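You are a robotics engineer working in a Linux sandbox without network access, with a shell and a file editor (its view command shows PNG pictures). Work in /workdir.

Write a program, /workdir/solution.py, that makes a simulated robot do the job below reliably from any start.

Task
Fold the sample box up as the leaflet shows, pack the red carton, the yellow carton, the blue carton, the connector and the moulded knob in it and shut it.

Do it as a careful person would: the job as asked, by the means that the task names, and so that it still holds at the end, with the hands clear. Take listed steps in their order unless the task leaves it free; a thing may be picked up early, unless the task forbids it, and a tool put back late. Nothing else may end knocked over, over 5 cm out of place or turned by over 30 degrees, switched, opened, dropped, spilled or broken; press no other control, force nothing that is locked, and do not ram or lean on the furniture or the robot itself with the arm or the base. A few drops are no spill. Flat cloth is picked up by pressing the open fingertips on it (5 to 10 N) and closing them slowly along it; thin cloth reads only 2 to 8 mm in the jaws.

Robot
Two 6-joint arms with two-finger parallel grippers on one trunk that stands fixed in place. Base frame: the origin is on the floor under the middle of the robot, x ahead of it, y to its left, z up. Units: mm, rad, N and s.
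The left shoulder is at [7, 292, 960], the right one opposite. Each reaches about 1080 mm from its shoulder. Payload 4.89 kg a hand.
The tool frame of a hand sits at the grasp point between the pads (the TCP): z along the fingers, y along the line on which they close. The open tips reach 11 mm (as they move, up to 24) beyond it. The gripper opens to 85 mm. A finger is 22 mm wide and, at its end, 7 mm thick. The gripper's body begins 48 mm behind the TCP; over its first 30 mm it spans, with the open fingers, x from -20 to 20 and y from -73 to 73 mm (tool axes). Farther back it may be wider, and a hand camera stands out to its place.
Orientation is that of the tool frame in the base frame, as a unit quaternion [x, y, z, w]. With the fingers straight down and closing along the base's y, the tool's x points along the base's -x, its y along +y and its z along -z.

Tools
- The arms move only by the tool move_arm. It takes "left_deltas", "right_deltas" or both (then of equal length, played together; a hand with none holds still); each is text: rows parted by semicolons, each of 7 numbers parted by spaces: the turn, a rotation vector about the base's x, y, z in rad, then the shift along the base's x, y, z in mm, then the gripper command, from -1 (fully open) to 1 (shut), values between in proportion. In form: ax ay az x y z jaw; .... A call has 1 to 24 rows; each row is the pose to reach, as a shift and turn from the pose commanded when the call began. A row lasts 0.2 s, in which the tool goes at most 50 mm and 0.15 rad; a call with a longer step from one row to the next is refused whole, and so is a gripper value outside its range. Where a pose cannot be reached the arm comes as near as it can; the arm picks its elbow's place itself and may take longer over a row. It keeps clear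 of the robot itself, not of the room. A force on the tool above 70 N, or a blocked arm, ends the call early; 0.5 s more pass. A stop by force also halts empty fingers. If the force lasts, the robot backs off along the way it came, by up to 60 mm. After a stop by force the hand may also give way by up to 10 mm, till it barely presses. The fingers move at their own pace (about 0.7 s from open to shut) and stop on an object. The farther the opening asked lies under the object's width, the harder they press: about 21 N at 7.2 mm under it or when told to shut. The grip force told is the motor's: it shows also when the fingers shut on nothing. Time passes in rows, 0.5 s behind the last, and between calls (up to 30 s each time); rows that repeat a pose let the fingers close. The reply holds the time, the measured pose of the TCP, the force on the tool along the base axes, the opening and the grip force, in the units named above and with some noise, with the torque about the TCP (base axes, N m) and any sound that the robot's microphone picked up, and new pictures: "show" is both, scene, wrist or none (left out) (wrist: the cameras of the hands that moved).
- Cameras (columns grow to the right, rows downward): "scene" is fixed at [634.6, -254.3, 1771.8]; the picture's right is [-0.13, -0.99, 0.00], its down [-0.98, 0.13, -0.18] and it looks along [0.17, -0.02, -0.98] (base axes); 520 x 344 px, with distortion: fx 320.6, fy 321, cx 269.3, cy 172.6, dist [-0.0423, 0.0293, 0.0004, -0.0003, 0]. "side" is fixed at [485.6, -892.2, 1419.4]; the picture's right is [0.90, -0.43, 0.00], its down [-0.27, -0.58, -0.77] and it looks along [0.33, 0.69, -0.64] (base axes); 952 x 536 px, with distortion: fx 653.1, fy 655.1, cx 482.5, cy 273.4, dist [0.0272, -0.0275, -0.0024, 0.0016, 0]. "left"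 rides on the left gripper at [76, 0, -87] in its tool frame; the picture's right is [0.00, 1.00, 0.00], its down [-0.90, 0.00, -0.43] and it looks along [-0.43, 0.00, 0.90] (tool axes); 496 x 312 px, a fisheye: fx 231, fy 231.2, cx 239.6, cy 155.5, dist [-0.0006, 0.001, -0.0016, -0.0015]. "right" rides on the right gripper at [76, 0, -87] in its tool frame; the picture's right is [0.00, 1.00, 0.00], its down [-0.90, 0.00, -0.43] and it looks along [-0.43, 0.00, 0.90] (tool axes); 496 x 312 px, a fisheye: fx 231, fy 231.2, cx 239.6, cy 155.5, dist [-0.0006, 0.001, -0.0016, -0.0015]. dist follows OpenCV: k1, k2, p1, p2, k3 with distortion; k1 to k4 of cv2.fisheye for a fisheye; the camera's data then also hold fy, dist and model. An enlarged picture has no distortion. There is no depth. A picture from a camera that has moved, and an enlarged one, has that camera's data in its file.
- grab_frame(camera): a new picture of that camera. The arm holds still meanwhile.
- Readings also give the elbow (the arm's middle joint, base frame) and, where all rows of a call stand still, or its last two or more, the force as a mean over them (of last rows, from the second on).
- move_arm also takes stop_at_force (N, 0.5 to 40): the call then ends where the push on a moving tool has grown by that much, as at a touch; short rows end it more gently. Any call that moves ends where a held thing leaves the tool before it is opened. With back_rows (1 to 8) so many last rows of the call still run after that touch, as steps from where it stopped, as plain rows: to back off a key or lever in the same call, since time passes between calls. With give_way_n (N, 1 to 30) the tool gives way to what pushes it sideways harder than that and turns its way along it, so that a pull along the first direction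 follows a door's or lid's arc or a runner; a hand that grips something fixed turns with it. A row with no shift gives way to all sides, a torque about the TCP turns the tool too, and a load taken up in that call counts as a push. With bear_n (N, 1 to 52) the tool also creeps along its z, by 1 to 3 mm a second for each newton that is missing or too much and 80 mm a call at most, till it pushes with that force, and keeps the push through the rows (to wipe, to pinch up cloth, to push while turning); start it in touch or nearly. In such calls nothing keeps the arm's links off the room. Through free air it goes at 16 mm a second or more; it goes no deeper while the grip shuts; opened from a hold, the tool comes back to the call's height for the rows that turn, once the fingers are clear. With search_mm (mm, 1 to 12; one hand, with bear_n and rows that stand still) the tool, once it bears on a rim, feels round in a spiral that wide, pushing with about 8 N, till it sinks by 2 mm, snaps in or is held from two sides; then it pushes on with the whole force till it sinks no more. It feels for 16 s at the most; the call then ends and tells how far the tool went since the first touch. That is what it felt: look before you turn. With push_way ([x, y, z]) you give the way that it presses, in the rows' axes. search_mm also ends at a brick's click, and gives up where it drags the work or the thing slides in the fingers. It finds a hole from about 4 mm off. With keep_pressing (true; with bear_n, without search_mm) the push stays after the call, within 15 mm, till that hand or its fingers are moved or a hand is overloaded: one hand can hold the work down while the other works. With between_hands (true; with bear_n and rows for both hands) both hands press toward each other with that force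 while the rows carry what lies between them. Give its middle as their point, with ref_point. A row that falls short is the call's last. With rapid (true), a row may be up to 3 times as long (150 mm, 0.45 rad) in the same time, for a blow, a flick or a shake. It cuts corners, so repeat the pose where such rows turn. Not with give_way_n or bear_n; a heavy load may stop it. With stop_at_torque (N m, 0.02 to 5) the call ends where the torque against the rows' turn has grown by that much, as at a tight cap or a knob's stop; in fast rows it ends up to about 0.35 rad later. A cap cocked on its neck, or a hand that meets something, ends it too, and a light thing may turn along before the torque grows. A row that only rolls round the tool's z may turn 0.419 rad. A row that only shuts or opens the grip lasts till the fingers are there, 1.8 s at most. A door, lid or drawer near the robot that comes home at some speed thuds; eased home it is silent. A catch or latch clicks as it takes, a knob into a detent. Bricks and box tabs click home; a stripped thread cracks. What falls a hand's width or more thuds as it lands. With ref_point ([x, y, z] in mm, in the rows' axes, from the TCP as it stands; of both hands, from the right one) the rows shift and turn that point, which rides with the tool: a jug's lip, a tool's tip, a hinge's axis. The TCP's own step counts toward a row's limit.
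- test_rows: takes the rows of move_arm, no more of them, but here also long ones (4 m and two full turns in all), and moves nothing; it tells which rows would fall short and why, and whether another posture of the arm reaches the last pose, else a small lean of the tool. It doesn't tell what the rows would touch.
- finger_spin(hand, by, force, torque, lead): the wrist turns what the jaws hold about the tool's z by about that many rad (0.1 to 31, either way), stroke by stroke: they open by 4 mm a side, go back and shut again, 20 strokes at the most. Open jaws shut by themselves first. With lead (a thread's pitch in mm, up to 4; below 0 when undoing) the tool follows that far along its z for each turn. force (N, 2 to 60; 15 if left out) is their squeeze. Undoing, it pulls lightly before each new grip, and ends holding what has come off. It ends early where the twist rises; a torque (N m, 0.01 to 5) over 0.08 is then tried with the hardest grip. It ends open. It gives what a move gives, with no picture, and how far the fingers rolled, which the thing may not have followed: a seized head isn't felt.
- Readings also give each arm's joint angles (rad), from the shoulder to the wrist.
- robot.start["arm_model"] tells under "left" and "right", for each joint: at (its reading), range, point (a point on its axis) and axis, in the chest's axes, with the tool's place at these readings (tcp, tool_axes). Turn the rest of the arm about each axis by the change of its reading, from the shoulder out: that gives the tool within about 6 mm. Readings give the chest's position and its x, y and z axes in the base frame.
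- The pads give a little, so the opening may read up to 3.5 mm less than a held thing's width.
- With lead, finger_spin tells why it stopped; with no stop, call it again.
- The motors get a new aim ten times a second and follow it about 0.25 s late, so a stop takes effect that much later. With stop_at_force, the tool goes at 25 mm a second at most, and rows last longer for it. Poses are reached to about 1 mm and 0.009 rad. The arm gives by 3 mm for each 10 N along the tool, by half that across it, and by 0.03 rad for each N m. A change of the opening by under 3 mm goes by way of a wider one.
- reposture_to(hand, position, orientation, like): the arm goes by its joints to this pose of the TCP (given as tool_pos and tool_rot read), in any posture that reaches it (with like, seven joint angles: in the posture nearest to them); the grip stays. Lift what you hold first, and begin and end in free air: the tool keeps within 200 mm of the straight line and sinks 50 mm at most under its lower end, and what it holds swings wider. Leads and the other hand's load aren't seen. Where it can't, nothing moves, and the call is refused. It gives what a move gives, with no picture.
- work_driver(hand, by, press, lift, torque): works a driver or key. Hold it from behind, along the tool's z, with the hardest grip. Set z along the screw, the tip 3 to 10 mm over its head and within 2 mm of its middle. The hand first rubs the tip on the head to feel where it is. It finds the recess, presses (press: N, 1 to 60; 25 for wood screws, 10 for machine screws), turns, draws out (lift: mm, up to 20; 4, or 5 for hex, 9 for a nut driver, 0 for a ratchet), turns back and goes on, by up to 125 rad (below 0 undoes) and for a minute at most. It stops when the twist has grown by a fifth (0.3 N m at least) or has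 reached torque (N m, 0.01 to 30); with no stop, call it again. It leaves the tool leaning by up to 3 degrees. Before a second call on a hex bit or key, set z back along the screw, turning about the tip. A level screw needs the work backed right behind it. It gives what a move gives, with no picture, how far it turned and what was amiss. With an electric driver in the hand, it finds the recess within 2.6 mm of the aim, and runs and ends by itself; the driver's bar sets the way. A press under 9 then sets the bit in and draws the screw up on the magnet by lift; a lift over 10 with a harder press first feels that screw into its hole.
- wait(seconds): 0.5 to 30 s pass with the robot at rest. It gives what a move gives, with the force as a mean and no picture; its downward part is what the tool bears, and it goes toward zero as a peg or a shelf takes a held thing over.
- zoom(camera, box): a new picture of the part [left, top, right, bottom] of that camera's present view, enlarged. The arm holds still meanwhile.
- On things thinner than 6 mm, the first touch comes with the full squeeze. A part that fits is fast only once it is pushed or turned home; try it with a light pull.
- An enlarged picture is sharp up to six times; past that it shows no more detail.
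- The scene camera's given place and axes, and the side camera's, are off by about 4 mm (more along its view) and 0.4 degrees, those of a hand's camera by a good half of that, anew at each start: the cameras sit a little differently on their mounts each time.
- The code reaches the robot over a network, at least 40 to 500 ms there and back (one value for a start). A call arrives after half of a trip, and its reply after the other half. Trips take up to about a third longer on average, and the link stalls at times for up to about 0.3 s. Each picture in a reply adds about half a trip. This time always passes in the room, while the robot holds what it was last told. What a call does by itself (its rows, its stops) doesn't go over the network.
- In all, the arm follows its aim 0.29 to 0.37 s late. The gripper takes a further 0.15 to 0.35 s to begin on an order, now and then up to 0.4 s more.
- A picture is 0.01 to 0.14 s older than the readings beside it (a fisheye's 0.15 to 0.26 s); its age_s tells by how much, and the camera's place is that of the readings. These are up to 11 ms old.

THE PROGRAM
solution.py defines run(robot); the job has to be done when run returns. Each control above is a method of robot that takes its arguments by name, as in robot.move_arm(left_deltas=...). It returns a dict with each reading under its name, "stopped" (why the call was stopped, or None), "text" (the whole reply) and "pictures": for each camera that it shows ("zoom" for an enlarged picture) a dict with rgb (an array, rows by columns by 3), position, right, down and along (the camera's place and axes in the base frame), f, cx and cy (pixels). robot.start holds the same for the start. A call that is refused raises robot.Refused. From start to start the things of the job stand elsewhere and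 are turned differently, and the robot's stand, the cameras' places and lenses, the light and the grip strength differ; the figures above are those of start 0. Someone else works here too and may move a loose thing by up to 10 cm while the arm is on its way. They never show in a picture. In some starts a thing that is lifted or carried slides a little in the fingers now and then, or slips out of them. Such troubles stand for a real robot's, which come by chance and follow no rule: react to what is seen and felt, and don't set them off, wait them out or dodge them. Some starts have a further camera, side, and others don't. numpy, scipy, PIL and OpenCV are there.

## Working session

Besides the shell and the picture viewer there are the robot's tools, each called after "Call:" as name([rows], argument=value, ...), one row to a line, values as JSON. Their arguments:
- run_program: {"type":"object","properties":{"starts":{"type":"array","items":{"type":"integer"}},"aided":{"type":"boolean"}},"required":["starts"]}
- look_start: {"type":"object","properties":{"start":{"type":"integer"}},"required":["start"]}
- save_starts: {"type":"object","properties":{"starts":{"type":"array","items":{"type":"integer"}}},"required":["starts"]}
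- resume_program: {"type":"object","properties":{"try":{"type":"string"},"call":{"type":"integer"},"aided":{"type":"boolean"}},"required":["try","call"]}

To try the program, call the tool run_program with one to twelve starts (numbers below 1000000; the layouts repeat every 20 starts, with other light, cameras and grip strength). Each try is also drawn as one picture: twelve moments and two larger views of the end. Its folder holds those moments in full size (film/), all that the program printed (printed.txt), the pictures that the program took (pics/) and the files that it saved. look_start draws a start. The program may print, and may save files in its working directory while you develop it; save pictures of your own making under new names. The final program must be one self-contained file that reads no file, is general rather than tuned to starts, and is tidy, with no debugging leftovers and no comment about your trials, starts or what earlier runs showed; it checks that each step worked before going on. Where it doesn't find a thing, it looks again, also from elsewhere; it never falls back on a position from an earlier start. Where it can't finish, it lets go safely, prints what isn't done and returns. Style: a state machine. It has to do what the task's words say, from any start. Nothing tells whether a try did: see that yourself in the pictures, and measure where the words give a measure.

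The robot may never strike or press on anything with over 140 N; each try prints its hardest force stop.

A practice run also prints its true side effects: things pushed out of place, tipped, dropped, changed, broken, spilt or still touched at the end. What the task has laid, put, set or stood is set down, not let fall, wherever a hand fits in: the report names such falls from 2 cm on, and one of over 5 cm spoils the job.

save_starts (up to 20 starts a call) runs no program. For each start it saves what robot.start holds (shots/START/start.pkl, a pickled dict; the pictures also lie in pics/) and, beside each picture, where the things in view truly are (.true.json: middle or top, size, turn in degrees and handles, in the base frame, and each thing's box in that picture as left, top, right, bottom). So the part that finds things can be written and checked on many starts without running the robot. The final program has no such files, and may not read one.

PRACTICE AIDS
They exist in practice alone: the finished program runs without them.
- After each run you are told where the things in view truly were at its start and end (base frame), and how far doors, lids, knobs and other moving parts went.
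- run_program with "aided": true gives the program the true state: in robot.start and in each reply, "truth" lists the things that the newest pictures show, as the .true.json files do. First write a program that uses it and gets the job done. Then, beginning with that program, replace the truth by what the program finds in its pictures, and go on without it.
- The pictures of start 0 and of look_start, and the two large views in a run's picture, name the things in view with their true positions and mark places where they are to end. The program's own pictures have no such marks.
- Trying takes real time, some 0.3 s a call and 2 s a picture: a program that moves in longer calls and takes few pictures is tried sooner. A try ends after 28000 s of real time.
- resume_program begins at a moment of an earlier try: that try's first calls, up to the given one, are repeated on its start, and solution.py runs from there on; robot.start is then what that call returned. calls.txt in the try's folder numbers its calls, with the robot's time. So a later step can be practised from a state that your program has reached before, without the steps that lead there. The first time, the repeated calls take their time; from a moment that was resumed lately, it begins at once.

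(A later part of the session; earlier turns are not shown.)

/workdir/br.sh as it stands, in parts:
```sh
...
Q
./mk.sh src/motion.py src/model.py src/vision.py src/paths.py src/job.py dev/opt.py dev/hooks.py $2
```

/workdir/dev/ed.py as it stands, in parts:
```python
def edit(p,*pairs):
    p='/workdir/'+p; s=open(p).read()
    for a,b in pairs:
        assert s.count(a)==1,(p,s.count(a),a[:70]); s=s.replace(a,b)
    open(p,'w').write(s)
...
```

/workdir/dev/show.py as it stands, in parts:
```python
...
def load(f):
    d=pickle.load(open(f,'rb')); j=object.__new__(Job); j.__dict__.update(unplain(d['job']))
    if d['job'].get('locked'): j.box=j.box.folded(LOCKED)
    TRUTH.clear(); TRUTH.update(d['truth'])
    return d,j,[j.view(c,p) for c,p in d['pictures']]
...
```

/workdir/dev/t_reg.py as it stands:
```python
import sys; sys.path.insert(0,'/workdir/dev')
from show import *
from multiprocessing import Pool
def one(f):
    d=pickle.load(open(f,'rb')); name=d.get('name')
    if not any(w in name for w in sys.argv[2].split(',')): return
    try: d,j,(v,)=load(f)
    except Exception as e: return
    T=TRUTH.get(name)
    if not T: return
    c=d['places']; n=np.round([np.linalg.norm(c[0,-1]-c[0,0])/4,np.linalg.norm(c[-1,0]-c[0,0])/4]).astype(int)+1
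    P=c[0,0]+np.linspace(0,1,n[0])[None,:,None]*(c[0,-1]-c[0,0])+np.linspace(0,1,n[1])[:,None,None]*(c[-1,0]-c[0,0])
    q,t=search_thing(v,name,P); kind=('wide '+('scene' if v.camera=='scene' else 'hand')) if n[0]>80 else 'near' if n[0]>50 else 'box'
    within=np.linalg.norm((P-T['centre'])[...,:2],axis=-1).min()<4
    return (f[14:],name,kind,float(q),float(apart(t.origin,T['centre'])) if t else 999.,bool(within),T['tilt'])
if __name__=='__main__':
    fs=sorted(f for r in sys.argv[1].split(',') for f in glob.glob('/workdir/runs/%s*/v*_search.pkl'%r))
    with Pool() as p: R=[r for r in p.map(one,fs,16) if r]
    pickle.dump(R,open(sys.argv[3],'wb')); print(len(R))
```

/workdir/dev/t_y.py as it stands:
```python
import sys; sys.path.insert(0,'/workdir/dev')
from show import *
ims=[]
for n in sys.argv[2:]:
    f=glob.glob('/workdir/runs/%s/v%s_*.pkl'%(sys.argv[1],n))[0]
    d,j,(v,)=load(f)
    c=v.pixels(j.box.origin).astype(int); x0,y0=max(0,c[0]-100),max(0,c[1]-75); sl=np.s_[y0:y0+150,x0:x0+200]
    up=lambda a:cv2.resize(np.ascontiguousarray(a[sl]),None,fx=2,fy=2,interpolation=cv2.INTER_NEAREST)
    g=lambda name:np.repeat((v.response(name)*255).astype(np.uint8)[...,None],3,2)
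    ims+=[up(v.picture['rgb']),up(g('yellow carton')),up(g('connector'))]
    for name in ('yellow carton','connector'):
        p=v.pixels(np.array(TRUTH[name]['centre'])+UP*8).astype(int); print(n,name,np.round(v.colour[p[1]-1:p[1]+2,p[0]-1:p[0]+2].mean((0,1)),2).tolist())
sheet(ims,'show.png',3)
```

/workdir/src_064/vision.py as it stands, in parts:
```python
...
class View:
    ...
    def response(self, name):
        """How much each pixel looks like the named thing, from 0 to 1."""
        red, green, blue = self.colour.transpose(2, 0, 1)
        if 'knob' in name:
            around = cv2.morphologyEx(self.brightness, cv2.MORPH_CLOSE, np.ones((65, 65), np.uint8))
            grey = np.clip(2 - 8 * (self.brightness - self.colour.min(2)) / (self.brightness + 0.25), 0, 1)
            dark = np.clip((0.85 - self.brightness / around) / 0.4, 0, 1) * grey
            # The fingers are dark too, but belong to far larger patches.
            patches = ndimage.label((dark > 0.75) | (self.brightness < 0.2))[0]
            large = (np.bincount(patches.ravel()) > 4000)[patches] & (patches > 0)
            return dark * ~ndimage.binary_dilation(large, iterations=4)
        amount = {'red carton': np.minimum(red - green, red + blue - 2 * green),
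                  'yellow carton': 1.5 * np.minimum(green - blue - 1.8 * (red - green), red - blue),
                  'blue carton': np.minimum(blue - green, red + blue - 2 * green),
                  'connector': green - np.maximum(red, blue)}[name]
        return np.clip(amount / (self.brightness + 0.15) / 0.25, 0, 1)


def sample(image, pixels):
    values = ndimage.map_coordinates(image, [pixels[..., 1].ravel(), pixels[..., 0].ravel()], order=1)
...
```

```bash
cd /workdir && python3 - <<'Q'
exec(open('/workdir/dev/ed.py').read())
edit('src/vision.py',
("""                  'connector': green - np.maximum(red, blue)}[name]
""","""                  'connector': green - np.maximum(red, blue)}[name]
        if name == 'yellow carton':
            # Where green blurs into the card's brown it looks yellow.
            amount = amount * (ndimage.maximum_filter(self.response('connector'), 7) < 0.7)
"""))
Q
export OMP_NUM_THREADS=1 OPENBLAS_NUM_THREADS=1; python3 dev/t_reg.py 055,059,062,064 yellow /tmp/y_new.pkl
cat > dev/t_cmp.py <<'Q'
import pickle,sys,numpy as np
A=pickle.load(open(sys.argv[1],'rb')); B=pickle.load(open(sys.argv[2],'rb'))
for kind in ('wide scene','wide hand','near','box'):
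    for R,n in ((A,'old'),(B,'new')):
        r=[x for x in R if x[2]==kind and x[5]]
        good=[x[3] for x in r if x[4]<6]; bad=[x for x in r if x[4]>=6]
        print(kind,n,len(r),'good q min/p5/med %.2f %.2f %.2f'%(min(good),*np.percentile(good,[5,50])) if good else '','bad',[(x[0][:17],round(x[3],2),round(x[4])) for x in bad if x[3]>0.12][:12], 'low',sum(x[3]<=0.12 for x in bad))
for R,n in ((A,'old'),(B,'new')): print(n,'outside the places',[(x[0][:17],round(x[3],2)) for x in R if not x[5] and x[3]>0.15 and x[4]>10])
print('worse',[(a[0][:17],a[2],round(a[3],2),round(b[3],2)) for a,b in zip(A,B) if a[4]<6 and (b[3]<a[3]-0.05 or b[4]>=6)])
Q
python3 dev/t_cmp.py /tmp/y_old.pkl /tmp/y_new.pkl; python3 dev/t_y.py 064_start656 146 168 179 >/dev/null
```

```text
763
wide scene old 73 good q min/p5/med 0.17 0.24 0.38 bad [('059_start608/v005', 0.25, 8)] low 0
wide scene new 73 good q min/p5/med 0.17 0.24 0.38 bad [('059_start608/v005', 0.25, 8)] low 0
wide hand old 96 good q min/p5/med 0.15 0.26 0.55 bad [('055_start304/v006', 0.18, 12), ('055_start307/v006', 0.29, 6), ('059_start602/v006', 0.28, 32), ('059_start604/v006', 0.22, 16), ('062_start622/v006', 0.15, 41), ('062_start624/v006', 0.15, 34), ('062_start628/v006', 0.24, 6), ('062_start633/v006', 0.14, 9), ('064_start644/v006', 0.24, 9)] low 35
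wide hand new 96 good q min/p5/med 0.15 0.26 0.55 bad [('055_start304/v006', 0.18, 12), ('055_start307/v006', 0.29, 6), ('059_start602/v006', 0.28, 32), ('059_start604/v006', 0.22, 16), ('062_start622/v006', 0.15, 41), ('062_start624/v006', 0.15, 34), ('062_start628/v006', 0.24, 6), ('062_start633/v006', 0.14, 9), ('064_start644/v006', 0.24, 9)] low 35
near old 114 good q min/p5/med 0.36 0.43 0.64 bad [('059_start601/v059', 0.73, 6), ('059_start603/v081', 0.46, 6), ('062_start625/v175', 0.53, 42), ('062_start628/v061', 0.4, 9), ('064_start644/v069', 0.4, 14), ('064_start644/v076', 0.38, 13), ('064_start656/v152', 0.49, 40), ('064_start656/v185', 0.36, 44)] low 0
near new 114 good q min/p5/med 0.36 0.43 0.61 bad [('059_start601/v059', 0.73, 6), ('059_start603/v081', 0.46, 6), ('062_start628/v061', 0.4, 9), ('064_start644/v069', 0.4, 14), ('064_start644/v076', 0.38, 13)] low 0
box old 450 good q min/p5/med 0.40 0.53 0.72 bad [('059_start603/v071', 0.38, 9), ('059_start603/v079', 0.33, 17), ('059_start603/v087', 0.36, 10), ('059_start603/v095', 0.37, 9), ('059_start603/v103', 0.36, 10), ('059_start603/v113', 0.37, 9), ('059_start603/v123', 0.37, 10), ('059_start603/v133', 0.35, 10), ('059_start603/v143', 0.38, 91), ('059_start603/v155', 0.36, 10), ('059_start603/v167', 0.4, 92), ('059_start608/v095', 0.42, 12)] low 0
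box new 450 good q min/p5/med 0.39 0.50 0.72 bad [('059_start603/v071', 0.38, 9), ('059_start603/v079', 0.33, 17), ('059_start603/v087', 0.36, 10), ('059_start603/v095', 0.37, 9), ('059_start603/v103', 0.36, 10), ('059_start603/v113', 0.37, 9), ('059_start603/v123', 0.37, 10), ('059_start603/v133', 0.35, 10), ('059_start603/v143', 0.37, 9), ('059_start603/v155', 0.36, 10), ('059_start603/v167', 0.36, 9), ('059_start608/v095', 0.42, 12)] low 0
old outside the places [('059_start602/v061', 0.28)]
new outside the places [('059_start602/v061', 0.28)]
worse [('062_start625/v182', 'box', 0.7, 0.48), ('064_start656/v157', 'box', 0.7, 0.58), ('064_start656/v190', 'box', 0.57, 0.44), ('064_start656/v196', 'near', 0.78, 0.58), ('064_start656/v203', 'box', 0.61, 0.5), ('064_start656/v209', 'near', 0.78, 0.59), ('064_start656/v220', 'near', 0.76, 0.61), ('064_start656/v231', 'near', 0.67, 0.58), ('064_start656/v242', 'near', 0.71, 0.58), ('064_start656/v247', 'box', 0.68, 0.39), ('064_start656/v253', 'near', 0.81, 0.57)]
```

View /workdir/pics/show.png

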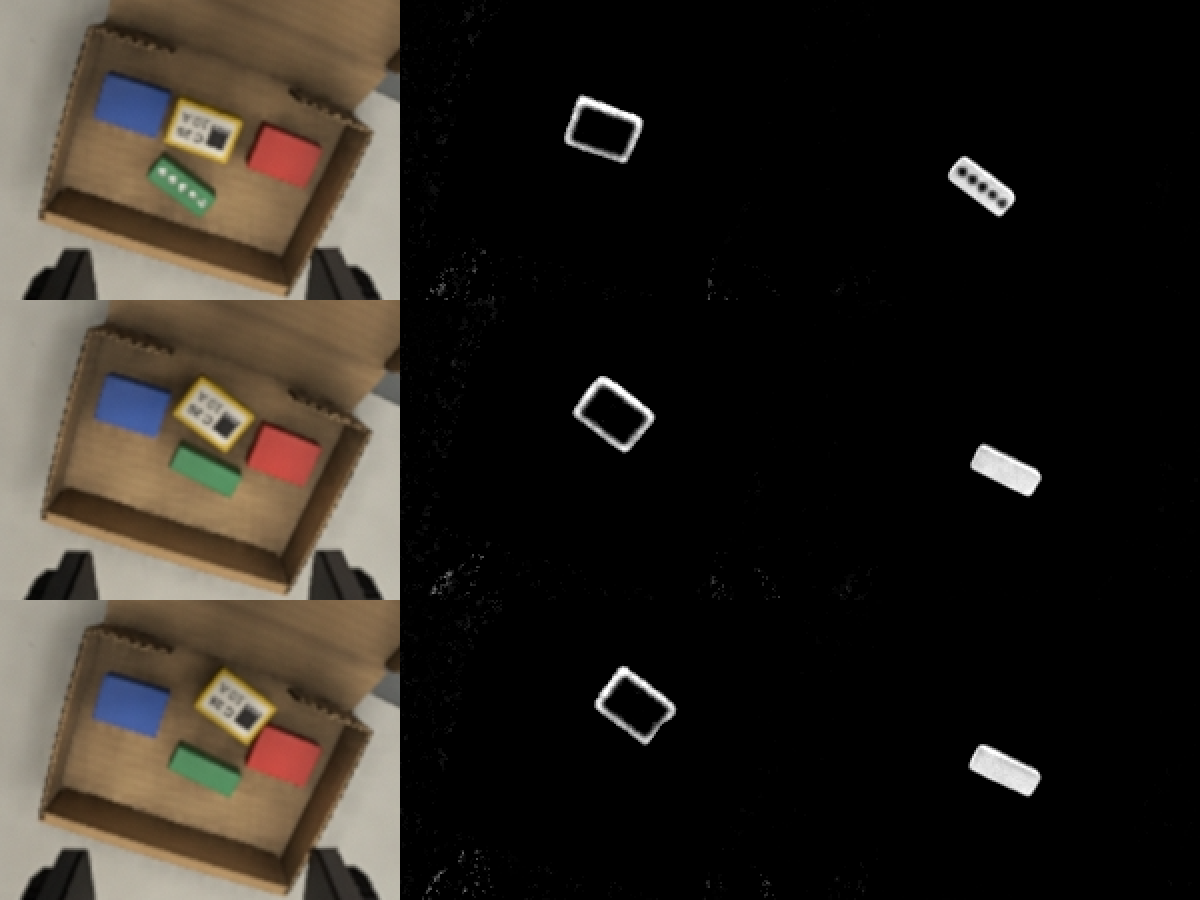

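```bash
cd /workdir; export OMP_NUM_THREADS=1 OPENBLAS_NUM_THREADS=1; timeout 560 python3 dev/t_reg.py 055,062,064 red,blue,connector,knob /tmp/o.pkl; python3 - <<'Q'
import pickle,numpy as np
R=pickle.load(open('/tmp/o.pkl','rb'))
for name in sorted({x[1] for x in R}):
  for kind in ('wide scene','near','box'):
    r=[x for x in R if x[1]==name and x[2]==kind and x[5]]
    good=[x[3] for x in r if x[4]<6]; bad=[x for x in r if x[4]>=6]
    print(name,kind,len(r),'good q %.2f %.2f %.2f'%(min(good),*np.percentile(good,[5,50])),'bad',len(bad),[(x[0][:3]+x[0][9:17],round(x[3],2),round(x[4]),x[6]) for x in bad if x[4]>15 or x[3]<0.22][:10])
  print('   outside',[(x[0][:17],x[2],round(x[3],2)) for x in R if x[1]==name and not x[5] and x[3]>0.2 and x[4]>15])
Q
```

```text
1835
blue carton wide scene 59 good q 0.18 0.23 0.38 bad 3 [('062626/v008', 0.2, 7, 0), ('064658/v097', 0.2, 14, 0)]
blue carton near 97 good q 0.20 0.37 0.49 bad 3 [('064656/v083', 0.22, 29, 90)]
blue carton box 264 good q 0.31 0.47 0.65 bad 9 [('062621/v103', 0.18, 16, 0), ('062621/v121', 0.17, 16, 0), ('064659/v138', 0.23, 16, 0)]
   outside []
connector wide scene 49 good q 0.31 0.35 0.49 bad 2 [('062620/v113', 0.27, 23, 90)]
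connector near 99 good q 0.33 0.36 0.46 bad 9 [('062620/v114', 0.32, 25, 90), ('064649/v115', 0.0, 999, 0)]
connector box 161 good q 0.36 0.41 0.45 bad 9 [('062620/v123', 0.28, 33, 90), ('062620/v136', 0.28, 33, 90)]
   outside []
moulded knob wide scene 49 good q 0.32 0.55 0.91 bad 2 [('062631/v244', 0.46, 54, 180), ('064640/v147', 0.34, 44, 90)]
moulded knob near 77 good q 0.25 0.34 0.63 bad 1 []
moulded knob box 50 good q 0.34 0.38 0.46 bad 0 []
   outside [('062_start631/v232', 'near', 0.24), ('062_start631/v243', 'near', 0.21), ('064_start645/v132', 'near', 0.25)]
red carton wide scene 55 good q 0.33 0.38 0.53 bad 6 [('062626/v050', 0.27, 18, 0), ('064645/v048', 0.62, 213, 0), ('064656/v052', 0.6, 205, 0)]
red carton near 93 good q 0.37 0.49 0.63 bad 2 [('064645/v047', 0.05, 157, 0), ('064656/v051', 0.04, 189, 0)]
red carton box 421 good q 0.40 0.59 0.72 bad 4 [('064641/v093', 0.28, 16, 0), ('064658/v200', 0.28, 16, 0)]
   outside [('064_start645/v049', 'near', 0.73), ('064_start656/v053', 'near', 0.7)]
```

```bash
cd /workdir && ./mk.sh src/motion.py src/model.py src/vision.py src/paths.py src/job.py && awk 'length>120{print FILENAME": "FNR": "length}' solution.py; grep -n -i -E "start ?[0-9]|trial|run [0-9]|debug|truth|pickle|open\(|aided|layout" solution.py; python3 -m pyflakes solution.py 2>&1 | head; wc -l solution.py; cp -r src src_065; cp solution.py solution_065.py; sed -n '/^def search_box/,/^def outline_score/p' src/vision.py | sed -n 18,200p; sed -n '/^def cover/,$p' src/vision.py; cat src/paths.py
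```

```text
607:        trial = apply(values)
608:        return np.concatenate([m.errors(trial) for m in matches])
715:            best = max([box] + nudged(box, step), key=lambda trial: cover(views, trial))
723:    return any(all(cover([view], trial) > cover([view], box) for view in views) for trial in nudged(box, 12))
734:    trials = [box.at(Frame(box.point(0, shift), box.yaw)).folded({'back': back, 'lid': lid, 'tuck': 55})
736:    return slide_box(views, max(trials, key=lambda trial: cover(views, trial)))
python3.13: No module named pyflakes
1667 solution.py
            best = (score, Box(box.origin + [steps[column + half], steps[row + half], 0], yaw, box.folds))
    return best


def rim_points():
    """Points along the panels' outlines: their panel, their flat place and the outward direction there."""
    owners, places, outward = [], [], []
    for index, (_, _, _, outline) in enumerate(PANELS.values()):
        outline = np.array(outline, float)
        sense = np.sign(cv2.contourArea(outline.astype(np.float32), True))
        for a, b in zip(outline, np.roll(outline, -1, 0)):
            count = int(np.linalg.norm(b - a) / 6)
            for k in range(count):
                owners.append(index)
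                places.append([*(a + (b - a) * (k + 1) / (count + 1)), 0])
                outward.append(unit([b[1] - a[1], a[0] - b[0], 0]) * sense)
    return np.array(owners), np.array(places), np.array(outward)


RIM_OWNERS, RIM_PLACES, RIM_OUTWARD = rim_points()
# The part of the card's cut edge that a picture shows as card.
CUT_SHARE = 0.3
# How far each camera may sit from its given place (along its own axes) and be turned about them.
MOUNT_SPREAD = {'left': (2, 2, 3, 0.25, 0.25, 0.25), 'right': (2, 2, 3, 0.25, 0.25, 0.25),
                'scene': (4, 4, 6, 0.4, 0.4, 0.4)}


def placed_rim(box, chosen, places):
    turns, shifts = (np.array(x)[RIM_OWNERS[chosen]] for x in zip(*box.placements().values()))
    return np.einsum('nij,nj->ni', turns, places) + shifts


class EdgeMatch:
    """The points of the box's rim that a view should show against the background, and where it does show them."""

    def __init__(self, view, box, reach):
        self.view, every = view, np.arange(len(RIM_OWNERS))
        at = lambda shift: view.pixels(placed_rim(box, every, RIM_PLACES + shift))
        middle = at(0)
        along = at(np.cross(UP, RIM_OUTWARD)) - middle
        normal = along[:, ::-1] * [1, -1] / np.linalg.norm(along, axis=1, keepdims=True)
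        mask = view.silhouette(box)
        thickness = np.abs(((at(UP * CARD) - middle) * normal).sum(1))
        beyond = lambda sign: sum(sample(mask, middle + sign * normal * (thickness[:, None] / 2 + d)) for d in (2, 4))
        normal *= np.where(beyond(1) > beyond(-1), -1, 1)[:, None]
        free = (beyond(1) < 0.3) & (beyond(-1) > 1.7) & view.shows(middle, reach + 3)

        # The card's face ends at its nearer rim; its cut edge, where seen, is darker and counts in part.
        world = placed_rim(box, every, RIM_PLACES)
        near = np.sign(((placed_rim(box, every, RIM_PLACES + UP) - world) * (view.position - world)).sum(1))
        cut_seen = ((at(UP * near[:, None]) - middle) * normal).sum(1) < 0
        places = RIM_PLACES + UP * (near * CARD * np.where(cut_seen, 0.5 - CUT_SHARE, 0.5))[:, None]
        expected = view.pixels(placed_rim(box, every, places))

        offsets = np.arange(-reach - 3, reach + 3.01, 0.5)
        line = expected[:, None] + normal[:, None] * offsets[:, None]
        drop = -ndimage.gaussian_filter1d(sample(view.brown, line), 1.6, axis=1, order=1, mode='nearest')
        card, light = sample(view.card, line), sample(view.brightness, line)
        plausible = (card[:, :-12] > 0.5) & (card[:, 12:] < 0.4) & (light[:, 12:] > 0.25)
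        peak = np.argmax(drop[:, 6:-6] * plausible / (1 + (offsets[6:-6] / reach) ** 2), 1)
        before, top, after = (drop[every, peak + k] for k in (5, 6, 7))
        found = free & plausible[every, peak] & (top > 0.012) & (top >= before) & (top >= after)
        shift = offsets[peak + 6] + 0.25 * (before - after) / np.minimum(before - 2 * top + after, -1e-9)

        hidden = ((sample(view.brightness, expected + 3 * normal) < 0.25)
                  | (sample(view.brightness, expected - 3 * normal) < 0.4))
        self.expected = np.flatnonzero(free & ~hidden | found)
        self.chosen, self.places, self.normal = every[found], places[found], normal[found]
        self.seen = (expected + normal * shift[:, None])[found]
        self.spread = np.hypot(0.35, 0.25 * thickness * cut_seen)[found]

    def errors(self, box):
        """The distance of each edge found from the model's, in units of its uncertainty."""
        pixels = self.view.pixels(placed_rim(box, self.chosen, self.places))
        return ((pixels - self.seen) * self.normal).sum(1) / self.spread


def fit_box(views, box, loose=None, mounts=None, height=0.01, reaches=(14, 7, 4, 3)):
    """Fits the box's pose and its loose creases (name: uncertainty) to the edges in the views, and with mounts also
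    the cameras' poses. Returns the box and the share of its rim that is where it should be."""
    loose, cameras, start = loose or {}, sorted({v.camera for v in views}) if mounts else [], box
    spreads = np.array([50, 50, 30, height, *loose.values(),
                        *np.ravel([MOUNT_SPREAD[c] for c in cameras])])

    def apply(values):
        x, y, yaw, z, *rest = values * spreads
        for camera, mount in zip(cameras, np.reshape(rest[len(loose):], (-1, 6))):
            mounts[camera] = mount
            for view in views:
                if view.camera == camera:
                    view.remount(mount)
        return Box(start.origin + [x, y, z], start.yaw + yaw,
                   start.folds | {name: start.folds[name] + change for name, change in zip(loose, rest)})

    def errors(values, matches):
        trial = apply(values)
        return np.concatenate([m.errors(trial) for m in matches])

    values = np.zeros(len(spreads))
    for reach in reaches:
        matches = [EdgeMatch(view, apply(values), reach) for view in views]
        for scale in (2.0 * reach, reach, 0.5 * reach):
            now = errors(values, matches)
            slopes = np.array([errors(values + step, matches) - now for step in np.eye(len(values)) * 1e-4]).T / 1e-4
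            weights = 0.25 / (1 + (now / scale) ** 2) ** 2
            values = values - np.linalg.solve(slopes.T * weights @ slopes + np.eye(len(values)),
                                              slopes.T @ (weights * now) + values)
    agreeing = (np.abs(errors(values, matches)) < 3).sum()
    return apply(values), agreeing / max(40, sum(len(m.expected) for m in matches))


def edge_strength(view, frame, us, vs):
    """For each v, how much darker it gets across the line along u, going toward smaller v."""
    pixels = view.pixels(grid(frame, us, vs))
    light = ndimage.gaussian_filter1d(np.log(sample(view.colour[..., 1], pixels) + 0.1), 1, axis=0, order=1)
    clear = (ndimage.minimum_filter1d(view.shows(pixels), 9, axis=0)
             & (ndimage.maximum_filter1d(sample(view.card, pixels), 7, axis=0) < 0.5))
    return (np.clip(light, -0.04, 0.04) * clear).sum(1) / np.maximum(clear.sum(1), len(us) / 2) / 0.04


def find_edge(views, frame, turns, us, vs):
    """The table edge that runs most nearly along the frame's u, as a frame on it whose v points onto the table."""
    strength = np.array([sum(edge_strength(view, Frame(frame.origin, frame.yaw + t), us, vs) for view in views)
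                         for t in turns]) / len(views)
    row, column = np.unravel_index(np.argmax(strength), strength.shape)
    weights = np.clip(strength - 0.8 * strength.max(), 0, None)
    weights *= (lambda labels: labels == labels[row, column])(ndimage.label(weights > 0)[0])
    turned = Frame(frame.origin, frame.yaw + weights.sum(1) @ turns / weights.sum())
    return strength.max(), Frame(turned.point(0, weights.sum(0) @ vs / weights.sum()), turned.yaw)


def find_side(view, edge, sign):
    """How far the table reaches along its front edge, to the right (sign 1) or left (sign -1)."""
    distances = np.arange(-650, -140, 3.0)
    strength = edge_strength(view, Frame(edge.point(0, 200), edge.yaw + 90 * sign), np.arange(-180, 181, 6.0),
                             distances)
    strong = np.flatnonzero(strength > max(0.45, 0.6 * strength.max()))
    return -sign * distances[strong[-1] if len(strong) else 0]


def outline_score(view, response, thing, offsets):
def cover(views, box):
    """The pixels of card within the box's silhouettes, less those of anything else that is not dark."""
    return sum(float((view.silhouette(box) * view.evidence).sum()) for view in views)


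def nudged(box, step):
    """The box, shifted by about this much in each direction and turned either way."""
    turned = [box.yaw + sign * step / 2.5 for sign in (1, -1)]
    return ([box.at(Frame(box.origin + step * level(box.yaw + way), box.yaw)) for way in range(0, 360, 45)]
            + [box.at(Frame(box.point(0, 40) - 40 * level(yaw + 90), yaw)) for yaw in turned])


def slide_box(views, box):
    """Slides the box to where its silhouettes cover the most card."""
    for step in (24, 12, 6):
        for _ in range(8):
            best = max([box] + nudged(box, step), key=lambda trial: cover(views, trial))
            if best is box:
                break
            box = best
    return box


def has_moved(views, box):
    return any(all(cover([view], trial) > cover([view], box) for view in views) for trial in nudged(box, 12))


def fold_seen(views, box, name):
    """The angle of a crease at which the box's silhouettes cover the most card."""
    return max([box.folds[name], *np.arange(0, 121, 10.0)],
               key=lambda angle: cover(views, box.folded({name: angle})) - 1.5 * abs(angle - box.folds[name]))


def lid_seen(views, box):
    """The box as it covers the most card, if its lid may stand anywhere and it may have been pushed along."""
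    trials = [box.at(Frame(box.point(0, shift), box.yaw)).folded({'back': back, 'lid': lid, 'tuck': 55})
              for shift in range(-48, 13, 12) for back in range(15, 91, 15) for lid in range(0, 91, 15)]
    return slide_box(views, max(trials, key=lambda trial: cover(views, trial)))


def read_box(views, box, unsure):
    """The box as the views show it, given its likely pose and the creases whose angles are in doubt,
    and the share of its rim that is where it should be."""
    def refined(box, unsure):
        box = fit_box(views, box, reaches=(14, 7))[0]
        for name in unsure * (2 if 'lid' in unsure else 1):
            box = box.folded({name: fold_seen(views, box, name)})
        loose = {name: 8 if name in unsure else 2 for name, angle in box.folds.items()
                 if angle > 2 and not (box.locked and name in LOCKED)}
        return fit_box(views, box, loose, reaches=(7, 4, 3))

    found = refined(box, unsure)
    if found[1] < 0.45:
        found = max(found, refined(slide_box(views, box), unsure), key=lambda fit: fit[1])
    if 'lid' in unsure or found[1] < 0.58 and box.folds['back'] > 10:
        found = max(found, refined(lid_seen(views, box), ['back', 'lid', 'tuck']), key=lambda fit: cover(views, fit[0]))
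    return found

# ---------------------------------------------------------------- paths on the box
# s is +1 or -1: the side of the box, along its u, from which a hand works.

def touching(pose, box, panel, place, gap=0.0, along_with=None):
    """The pose, shifted so that its fingers touch the panel from outside at this place of the flat blank;
    along_with is a further panel that lies in the same plane."""
    R, t = box.placements()[panel]
    outline = np.array(PANELS[panel][3] + PANELS[along_with or panel][3])
    fingers = pose.fingers() @ R
    flat = fingers[:, :2] + place
    over = ((flat >= outline.min(0) - 1) & (flat <= outline.max(0) + 1)).all(1)
    return pose.but(tip=R @ [*place, -CARD / 2 - fingers[over, 2].max() - gap] + t)


def sweep_path(box, panel, along, top, facing, aside):
    """A leaning finger's way in under an overhanging flap, round with it up to the angle top, and off it again."""
    parent, crease, run, outline = PANELS[panel]
    out, length = box.placements()[parent][0] @ [*run, 0], np.max((np.array(outline) - crease) @ run)
    finger = Pose(box.origin, facing, out * 40 + aside)

    def at(angle):
        radius = length - np.interp(angle, [0, 45, 130], [4, 11, 12])
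        place = np.add(crease, np.multiply(run, radius)) + along * np.abs(run[::-1])
        return touching(finger, box.folded({panel: angle}), panel, place)

    arc = [at(a) for a in np.linspace(0, top, int(top / 10) + 1)]
    outside = arc[0].shifted(out * 18 - UP * 4)
    return outside.shifted(UP * 50), [outside, arc[0].shifted(-UP * 4)] + arc, arc[::-3][1:4]


def ear_path(box, s, end, top, lean):
    """An upright finger's way round with an ear up to the angle top, and back off it."""
    ear, finger = ('ear', s, end), Pose(box.origin, heading(box.way(s, 0)), lean)

    def at(angle, gap=0.0):
        pose = touching(finger, box.folded({('side', s): 86, ear: angle}), ear, (103 * s, 90.7 * end), gap)
        return pose.but(tip=[*pose.tip[:2], box.origin[2] + 18])

    return [at(0, 14)] + [at(a) for a in np.linspace(0, top, 12)] + [at(top - a) for a in (30, 55, 80)]


def front_path(box, s):
    """A finger's way in under the front wall, up with it, and over with the inner wall."""
    out, facing = box.way(0, -1), heading(box.way(s, 0))
    at = lambda folds, lean, v: touching(Pose(box.origin, facing, out * lean), box.folded(folds), 'inner', (30 * s, v))
    rise = [at({'front': a, 'top': 0, 'inner': 0}, 45 - a / 6, np.interp(a, [0, 45], [-142, -140]))
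            for a in np.linspace(0, 90, 11)]
    roll = [at({'front': 90, 'top': a, 'inner': 0}, np.interp(a, [0, 70], [30, 0]), -140) for a in range(10, 91, 10)]
    outside = rise[0].shifted(out * 30 - UP * 4)
    return outside.shifted(UP * 50), [outside, rise[0].shifted(-UP * 4)] + rise, roll


def front_pinch(box, s, angle, slack=0.0):
    """Upright jaws with one pad behind the front wall and one tip on the inner wall, turned over by this angle."""
    out, z = np.array([-6.7, 42.5]) + 28 * planar(90 + angle) - CARD / 2 * planar(180 + angle)
    width = CARD / 2 + slack - out
    return Pose(box.point(30 * s, -64 - out - width / 2, z), heading(box.way(s, 0)), width=width)


def regrip_path(box, s):
    """Open jaws' way round a front wall that has been rolled over before, and up with it."""
    return [straddle(box, s, rear, front, along=30 * s)
            for rear, front in (((-116, 24), (-64, 72)), ((-67, 26), (-15, 72)), ((-67, 30), (-16, 52)))]


def back_path(box, s, first):
    """A finger's way under the overhanging back wall, first at this v, and up with it."""
    out = box.way(*planar(90 - 55 * s))
    return [touching(Pose(box.origin, heading(out), out * np.interp(a, [40, 90], [62, 50])), box.folded({'back': a}),
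                     'back', (62 * s, np.interp(a, [15, 45], [first, 95])), along_with='lid')
            for a in np.linspace(box.folds['back'], 91, 14)]


def lid_ridge(back, lid):
    """Where the tuck's crease is, as (v, z)."""
    return np.array([64, CARD / 2]) + 41 * planar(back) + 118 * planar(back + lid)


def straddle(box, s, rear, front, aside=0.0, along=0.0):
    """Jaws whose tips are at these two places (v, z) over the box."""
    span = np.subtract(front, rear)
    tilt = wrap(180 - heading(span), 180)
    R = turn(box.way(1, 0), -tilt) @ turn(box.way(0, 1), s * aside) @ Pose(box.origin, heading(box.way(s, 0))).R
    middle = rear + span / 2 + 11 * np.sin(np.radians(aside)) * planar(90 - tilt)
    return Pose.from_axes(box.point(along, *middle), R, np.linalg.norm(span))


def lid_push(box, s, way):
    """Open jaws round the tuck, the rear pad pushing the lid from behind till it slopes this way."""
    back = min(90, box.folds['back'] + 0.92 * (way - box.lid_slope))
    below, lean = np.interp(way, [57, 99, 120], [14, 18, 30]), np.interp(way, [71, 85, 109, 120], [15, 18, 34, 42])
    off = CARD / 2 + below * np.tan(np.radians(max(0, 90 - way - lean)))
    rear = lid_ridge(back, way - back) - below * planar(way) + off * planar(way - 90)
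    return straddle(box, s, rear, rear + np.interp(way, [95, 110], [60, 68]) * planar(180 - lean), 8)


def lid_cradle(box, s, lid, tuck, on_lid, on_tuck, aside=0.0):
    """Jaws with one tip on the lid and one on the tuck, at these distances from the crease between them."""
    ridge, way = lid_ridge(90, lid), 90 + lid
    return straddle(box, s, ridge - on_lid * planar(way) + CARD / 2 * planar(way - 90),
                    ridge + on_tuck * planar(way + tuck) + CARD / 2 * planar(way + tuck - 90), aside)


def wall_pinch(box, s, z, width, asked=None):
    """Jaws round the front wall that lean out over a side, clear of the lid's way."""
    return Pose(box.point(49 * s, -60, z), heading(box.way(s, 0)), box.way(45 * s, 0), width, asked)


def route(start, goal, spin, lead=1.0):
    """Frames from start to goal; with lead under 1 the turn comes early, over 1 late."""
    a, b = start.point(0, 40), goal.point(0, 40)
    steps = max(2, int(max(apart(a, b) / 20, abs(spin) / 8)) + 1)
    yaws = [(k / steps, start.yaw + spin * (k / steps) ** lead) for k in range(steps + 1)]
    return [Frame(a + (b - a) * k - 40 * level(yaw + 90), yaw) for k, yaw in yaws]
```

```bash
cd /workdir && sed -i 's/\btrials\b/guesses/g; s/\btrial\b/guess/g' src/vision.py && python3 - <<'Q'
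exec(open('/workdir/dev/ed.py').read())
edit('src/vision.py',("""'tuck': 55})
              for shift""","""'tuck': 55})
               for shift"""))
Q
./mk.sh src/motion.py src/model.py src/vision.py src/paths.py src/job.py && awk 'length>120{print FILENAME": "FNR": "length}' solution.py; diff solution.py solution_065.py; rm -r src_065; cp -r src src_065; cp solution.py solution_065.py; python3 -c "import solution; print(solution.run)"; rm -rf __pycache__
```

```text
607,608c607,608
<         guess = apply(values)
<         return np.concatenate([m.errors(guess) for m in matches])
---
>         trial = apply(values)
>         return np.concatenate([m.errors(trial) for m in matches])
715c715
<             best = max([box] + nudged(box, step), key=lambda guess: cover(views, guess))
---
>             best = max([box] + nudged(box, step), key=lambda trial: cover(views, trial))
723c723
<     return any(all(cover([view], guess) > cover([view], box) for view in views) for guess in nudged(box, 12))
---
>     return any(all(cover([view], trial) > cover([view], box) for view in views) for trial in nudged(box, 12))
734,736c734,736
<     guesses = [box.at(Frame(box.point(0, shift), box.yaw)).folded({'back': back, 'lid': lid, 'tuck': 55})
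<                for shift in range(-48, 13, 12) for back in range(15, 91, 15) for lid in range(0, 91, 15)]
<     return slide_box(views, max(guesses, key=lambda guess: cover(views, guess)))
---
>     trials = [box.at(Frame(box.point(0, shift), box.yaw)).folded({'back': back, 'lid': lid, 'tuck': 55})
>               for shift in range(-48, 13, 12) for back in range(15, 91, 15) for lid in range(0, 91, 15)]
>     return slide_box(views, max(trials, key=lambda trial: cover(views, trial)))
<function run at 0x7fd389be7920>
```

Call:
run_program(starts=[700,701,702,703,704,705,706,707,708,709,710,711])

```text
start 700: the program ran to its end; ended at 719 s after 239 calls; force stops 0; side effects: none; picture: runs/065_start700/film.png
truly, at the start (base frame, mm): sample box middle [735.0, -280.0, 741.0], turned -48.0 degrees; red carton middle [841.0, -471.0, 748.0], turned -70.0 degrees; sample box inside top [736.0, -279.0, 743.0], turned -48.0 degrees; yellow carton middle [671.0, -488.0, 748.0], turned -176.0 degrees; blue carton middle [935.0, -546.0, 748.0], turned 10.0 degrees; connector middle [775.0, 39.0, 748.0], turned 12.0 degrees; moulded knob middle [749.0, -26.0, 748.0], turned -133.0 degrees; sample box inner wall middle [637.0, -369.0, 741.0], turned to 0.0 degrees (shut 90.0, open 0.0); sample box wall top middle [654.0, -353.0, 741.0], turned to -0.0 degrees (shut 90.0, open 0.0); sample box left front ear middle [599.0, -259.0, 741.0], turned to -0.0 degrees (shut 90.0, open 0.0); sample box front wall middle [672.0, -337.0, 741.0], turned to -0.0 degrees (shut 90.0, open 0.0); sample box left back ear middle [726.0, -145.0, 741.0], turned to 0.0 degrees (shut 90.0, open 0.0); sample box left side middle [663.0, -201.0, 741.0], turned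 to 0.0 degrees (shut 90.0, open 0.0); sample box left lid wing middle [794.0, -96.0, 741.0], turned to 0.0 degrees (shut 90.0, open 0.0); sample box right front ear middle [743.0, -418.0, 741.0], turned to -0.0 degrees (shut 90.0, open 0.0); black thumb nut middle [812.0, 264.0, 754.0], turned -180.0 degrees
truly, at the end (base frame, mm): sample box middle [762.0, -169.0, 741.0], turned 90.0 degrees; red carton middle [743.0, -120.0, 751.0], turned 89.0 degrees; sample box inside top [760.0, -169.0, 743.0], turned 90.0 degrees; yellow carton middle [743.0, -170.0, 751.0], turned -91.0 degrees; blue carton middle [741.0, -220.0, 751.0], turned 89.0 degrees; connector middle [786.0, -141.0, 751.0], turned 89.0 degrees; moulded knob middle [786.0, -212.0, 751.0], turned -163.0 degrees; sample box left back ear middle [700.0, -232.0, 762.0], turned to 89.3 degrees (shut 90.0, open 0.0)
truly, parts that move: sample box inner wall turns from 90 (shut) to 0 (open) degrees: 0 at the start, 0 to 121.3 on the way, 90.6 at the end; sample box wall top turns from 90 (shut) to 0 (open) degrees: -0 at the start, -0 to 90 on the way, 90 at the end; sample box left front ear turns from 90 (shut) to 0 (open) degrees: -0 at the start, -1.9 to 141 on the way, 89.5 at the end; sample box front wall turns from 90 (shut) to 0 (open) degrees: -0 at the start, -0.1 to 91.7 on the way, 89.3 at the end; sample box left back ear turns from 90 (shut) to 0 (open) degrees: 0 at the start, -1.9 to 159.7 on the way, 89.3 at the end; sample box left side turns from 90 (shut) to 0 (open) degrees: 0 at the start, -0.1 to 135.3 on the way, 89.7 at the end; sample box left lid wing turns from 90 (shut) to 0 (open) degrees: 0 at the start, 0 to 160.1 on the way, 92.8 at the end; sample box right front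 ear turns from 90 (shut) to 0 (open) degrees: -0 at the start, -9.4 to 138.4 on the way, 89.5 at the end
The box is folded, packed and shut.

start 701: the program ran to its end; ended at 651 s after 232 calls; force stops 0; side effects: none; picture: runs/065_start701/film.png
truly, at the start (base frame, mm): sample box middle [752.0, -161.0, 741.0], turned -74.0 degrees; red carton middle [791.0, -348.0, 748.0], turned -130.0 degrees; sample box inside top [754.0, -160.0, 743.0], turned -74.0 degrees; yellow carton middle [705.0, -369.0, 748.0], turned -92.0 degrees; blue carton middle [871.0, -476.0, 748.0], turned -33.0 degrees; connector middle [639.0, 0.0, 748.0], turned -76.0 degrees; moulded knob middle [836.0, 57.0, 748.0], turned 107.0 degrees; black thumb nut middle [812.0, 314.0, 754.0], turned -180.0 degrees; sample box left side middle [722.0, -58.0, 741.0], turned to 0.0 degrees (shut 90.0, open 0.0); sample box inner wall middle [625.0, -197.0, 741.0], turned to 0.0 degrees (shut 90.0, open 0.0); spacer sleeve middle [863.0, 264.0, 756.0], turned -90.0 degrees; sample box right front ear middle [699.0, -287.0, 741.0], turned to -0.0 degrees (shut 90.0, open 0.0); sample box left front ear middle [639.0, -82.0, 741.0], turned to -0.0 degrees (shut 90.0, open 0.0); sample box left back ear middle [803.0, -35.0, 741.0], turned to 0.0 degrees (shut 90.0, open 0.0); sample box wall top middle [648.0, -191.0, 741.0], turned to -0.0 degrees (shut 90.0, open 0.0); spacer sleeve middle [863.0, 318.0, 756.0], turned -90.0 degrees
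truly, at the end (base frame, mm): sample box middle [760.0, -169.0, 741.0], turned 90.0 degrees; red carton middle [741.0, -121.0, 751.0], turned -90.0 degrees; sample box inside top [758.0, -169.0, 743.0], turned 90.0 degrees; yellow carton middle [742.0, -169.0, 751.0], turned -90.0 degrees; blue carton middle [740.0, -220.0, 751.0], turned 90.0 degrees; connector middle [784.0, -142.0, 751.0], turned -90.0 degrees; moulded knob middle [783.0, -210.0, 751.0], turned 77.0 degrees; sample box left back ear middle [698.0, -232.0, 762.0], turned to 89.3 degrees (shut 90.0, open 0.0); sample box left lid wing middle [754.0, -252.0, 766.0], turned to 87.3 degrees (shut 90.0, open 0.0); sample box back wall middle [694.0, -169.0, 762.0], turned to 86.9 degrees (shut 90.0, open 0.0); sample box left side middle [759.0, -256.0, 762.0], turned to 89.5 degrees (shut 90.0, open 0.0); sample box lid middle [752.0, -169.0, 781.0], turned to 94.0 degrees (shut 90.0, open 0.0)
truly, parts that move: sample box left side turns from 90 (shut) to 0 (open) degrees: 0 at the start, -0.1 to 137.4 on the way, 89.5 at the end; sample box inner wall turns from 90 (shut) to 0 (open) degrees: 0 at the start, 0 to 122.2 on the way, 90.4 at the end; sample box right front ear turns from 90 (shut) to 0 (open) degrees: -0 at the start, -8.2 to 138.8 on the way, 89.5 at the end; sample box left front ear turns from 90 (shut) to 0 (open) degrees: -0 at the start, -6.5 to 138.6 on the way, 89.5 at the end; sample box left back ear turns from 90 (shut) to 0 (open) degrees: 0 at the start, -6.5 to 159.5 on the way, 89.3 at the end; sample box wall top turns from 90 (shut) to 0 (open) degrees: -0 at the start, -0 to 90.2 on the way, 90.2 at the end; sample box front wall turns from 90 (shut) to 0 (open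) degrees: -0 at the start, -0.1 to 91.6 on the way, 89.3 at the end; sample box right side turns from 90 (shut) to 0 (open) degrees: 0 at the start, 0 to 138.2 on the way, 89.5 at the end
The box is folded, packed and shut.

start 702: the program ran to its end; ended at 683 s after 238 calls; force stops 0; side effects: none; picture: runs/065_start702/film.png
truly, at the start (base frame, mm): sample box middle [653.0, 363.0, 741.0], turned -25.0 degrees; red carton middle [876.0, 150.0, 748.0], turned -112.0 degrees; sample box inside top [654.0, 365.0, 743.0], turned -25.0 degrees; yellow carton middle [916.0, 305.0, 748.0], turned -161.0 degrees; blue carton middle [835.0, 339.0, 748.0], turned 31.0 degrees; connector middle [505.0, 520.0, 748.0], turned -82.0 degrees; moulded knob middle [565.0, 613.0, 748.0], turned 91.0 degrees; sample box inner wall middle [598.0, 243.0, 741.0], turned to -0.0 degrees (shut 90.0, open 0.0); sample box wall top middle [608.0, 265.0, 741.0], turned to -0.0 degrees (shut 90.0, open 0.0); sample box left side middle [556.0, 409.0, 741.0], turned to 0.0 degrees (shut 90.0, open 0.0); sample box front wall middle [618.0, 286.0, 741.0], turned to -0.0 degrees (shut 90.0, open 0.0); sample box left back ear middle [592.0, 485.0, 741.0], turned to 0.0 degrees (shut 90.0, open 0.0); sample box left front ear middle [520.0, 330.0, 741.0], turned to -0.0 degrees (shut 90.0, open 0.0); black thumb nut middle [352.0, 796.0, 754.0], turned -135.0 degrees; spacer sleeve middle [424.0, 797.0, 756.0], turned -45.0 degrees; sample box right front ear middle [714.0, 240.0, 741.0], turned to -0.0 degrees (shut 90.0, open 0.0)
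truly, at the end (base frame, mm): sample box middle [657.0, 323.0, 741.0], turned 100.0 degrees; red carton middle [645.0, 275.0, 751.0], turned 102.0 degrees; sample box inside top [655.0, 323.0, 743.0], turned 100.0 degrees; yellow carton middle [639.0, 325.0, 751.0], turned 99.0 degrees; blue carton middle [631.0, 373.0, 751.0], turned -81.0 degrees; connector middle [686.0, 300.0, 751.0], turned 100.0 degrees; moulded knob middle [672.0, 368.0, 751.0], turned 71.0 degrees; black thumb nut middle [352.0, 796.0, 754.0], turned -135.0 degrees; sample box right back ear middle [586.0, 375.0, 762.0], turned to 89.3 degrees (shut 90.0, open 0.0); spacer sleeve middle [424.0, 797.0, 756.0], turned -45.0 degrees; sample box right lid wing middle [638.0, 402.0, 765.0], turned to 93.9 degrees (shut 90.0, open 0.0); sample box right side middle [642.0, 409.0, 762.0], turned to 89.7 degrees (shut 90.0, open 0.0); spacer sleeve middle [385.0, 835.0, 756.0], turned -45.0 degrees; sample box back wall middle [593.0, 312.0, 762.0], turned to 87.1 degrees (shut 90.0, open 0.0); black thumb nut middle [309.0, 840.0, 754.0], turned -135.0 degrees; short brush strip middle [445.0, 856.0, 779.0], turned -45.0 degrees
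truly, parts that move: sample box inner wall turns from 90 (shut) to 0 (open) degrees: -0 at the start, -0 to 109.9 on the way, 90.1 at the end; sample box wall top turns from 90 (shut) to 0 (open) degrees: -0 at the start, -0 to 90.6 on the way, 90.5 at the end; sample box left side turns from 90 (shut) to 0 (open) degrees: 0 at the start, -0.1 to 138.4 on the way, 89.7 at the end; sample box front wall turns from 90 (shut) to 0 (open) degrees: -0 at the start, -0.2 to 90.7 on the way, 89.3 at the end; sample box left back ear turns from 90 (shut) to 0 (open) degrees: 0 at the start, -8.7 to 160.7 on the way, 89.8 at the end; sample box left front ear turns from 90 (shut) to 0 (open) degrees: -0 at the start, -8.7 to 141.5 on the way, 89.5 at the end; sample box right front ear turns from 90 (shut) to 0 (open) degrees: -0 at the start, -7.1 to 137.9 on the way, 89.5 at the end; sample box left lid wing turns from 90 (shut) to 0 (open) degrees: 0 at the start, 0 to 154.4 on the way, 89.1 at the end
The box is folded, packed and shut.

start 703: the program ran to its end; ended at 692 s after 247 calls; force stops 0; side effects: none; picture: runs/065_start703/film.png
truly, at the start (base frame, mm): sample box middle [717.0, -214.0, 741.0], turned -106.0 degrees; red carton middle [642.0, -416.0, 748.0], turned -159.0 degrees; sample box inside top [719.0, -215.0, 743.0], turned -106.0 degrees; yellow carton middle [781.0, -428.0, 748.0], turned 6.0 degrees; blue carton middle [956.0, -425.0, 748.0], turned -113.0 degrees; connector middle [716.0, 45.0, 748.0], turned -91.0 degrees; moulded knob middle [855.0, 23.0, 748.0], turned -172.0 degrees; sample box right front ear middle [605.0, -294.0, 741.0], turned to -0.0 degrees (shut 90.0, open 0.0); sample box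 left front ear middle [663.0, -88.0, 741.0], turned to -0.0 degrees (shut 90.0, open 0.0); sample box inner wall middle [590.0, -179.0, 741.0], turned to -0.0 degrees (shut 90.0, open 0.0); sample box right side middle [689.0, -318.0, 741.0], turned to 0.0 degrees (shut 90.0, open 0.0); sample box wall top middle [613.0, -185.0, 741.0], turned to -0.0 degrees (shut 90.0, open 0.0); sample box front wall middle [636.0, -191.0, 741.0], turned to -0.0 degrees (shut 90.0, open 0.0); sample box left side middle [746.0, -111.0, 741.0], turned to 0.0 degrees (shut 90.0, open 0.0); sample box right back ear middle [770.0, -340.0, 741.0], turned to 0.0 degrees (shut 90.0, open 0.0); sample box left back ear middle [827.0, -134.0, 741.0], turned to 0.0 degrees (shut 90.0, open 0.0)
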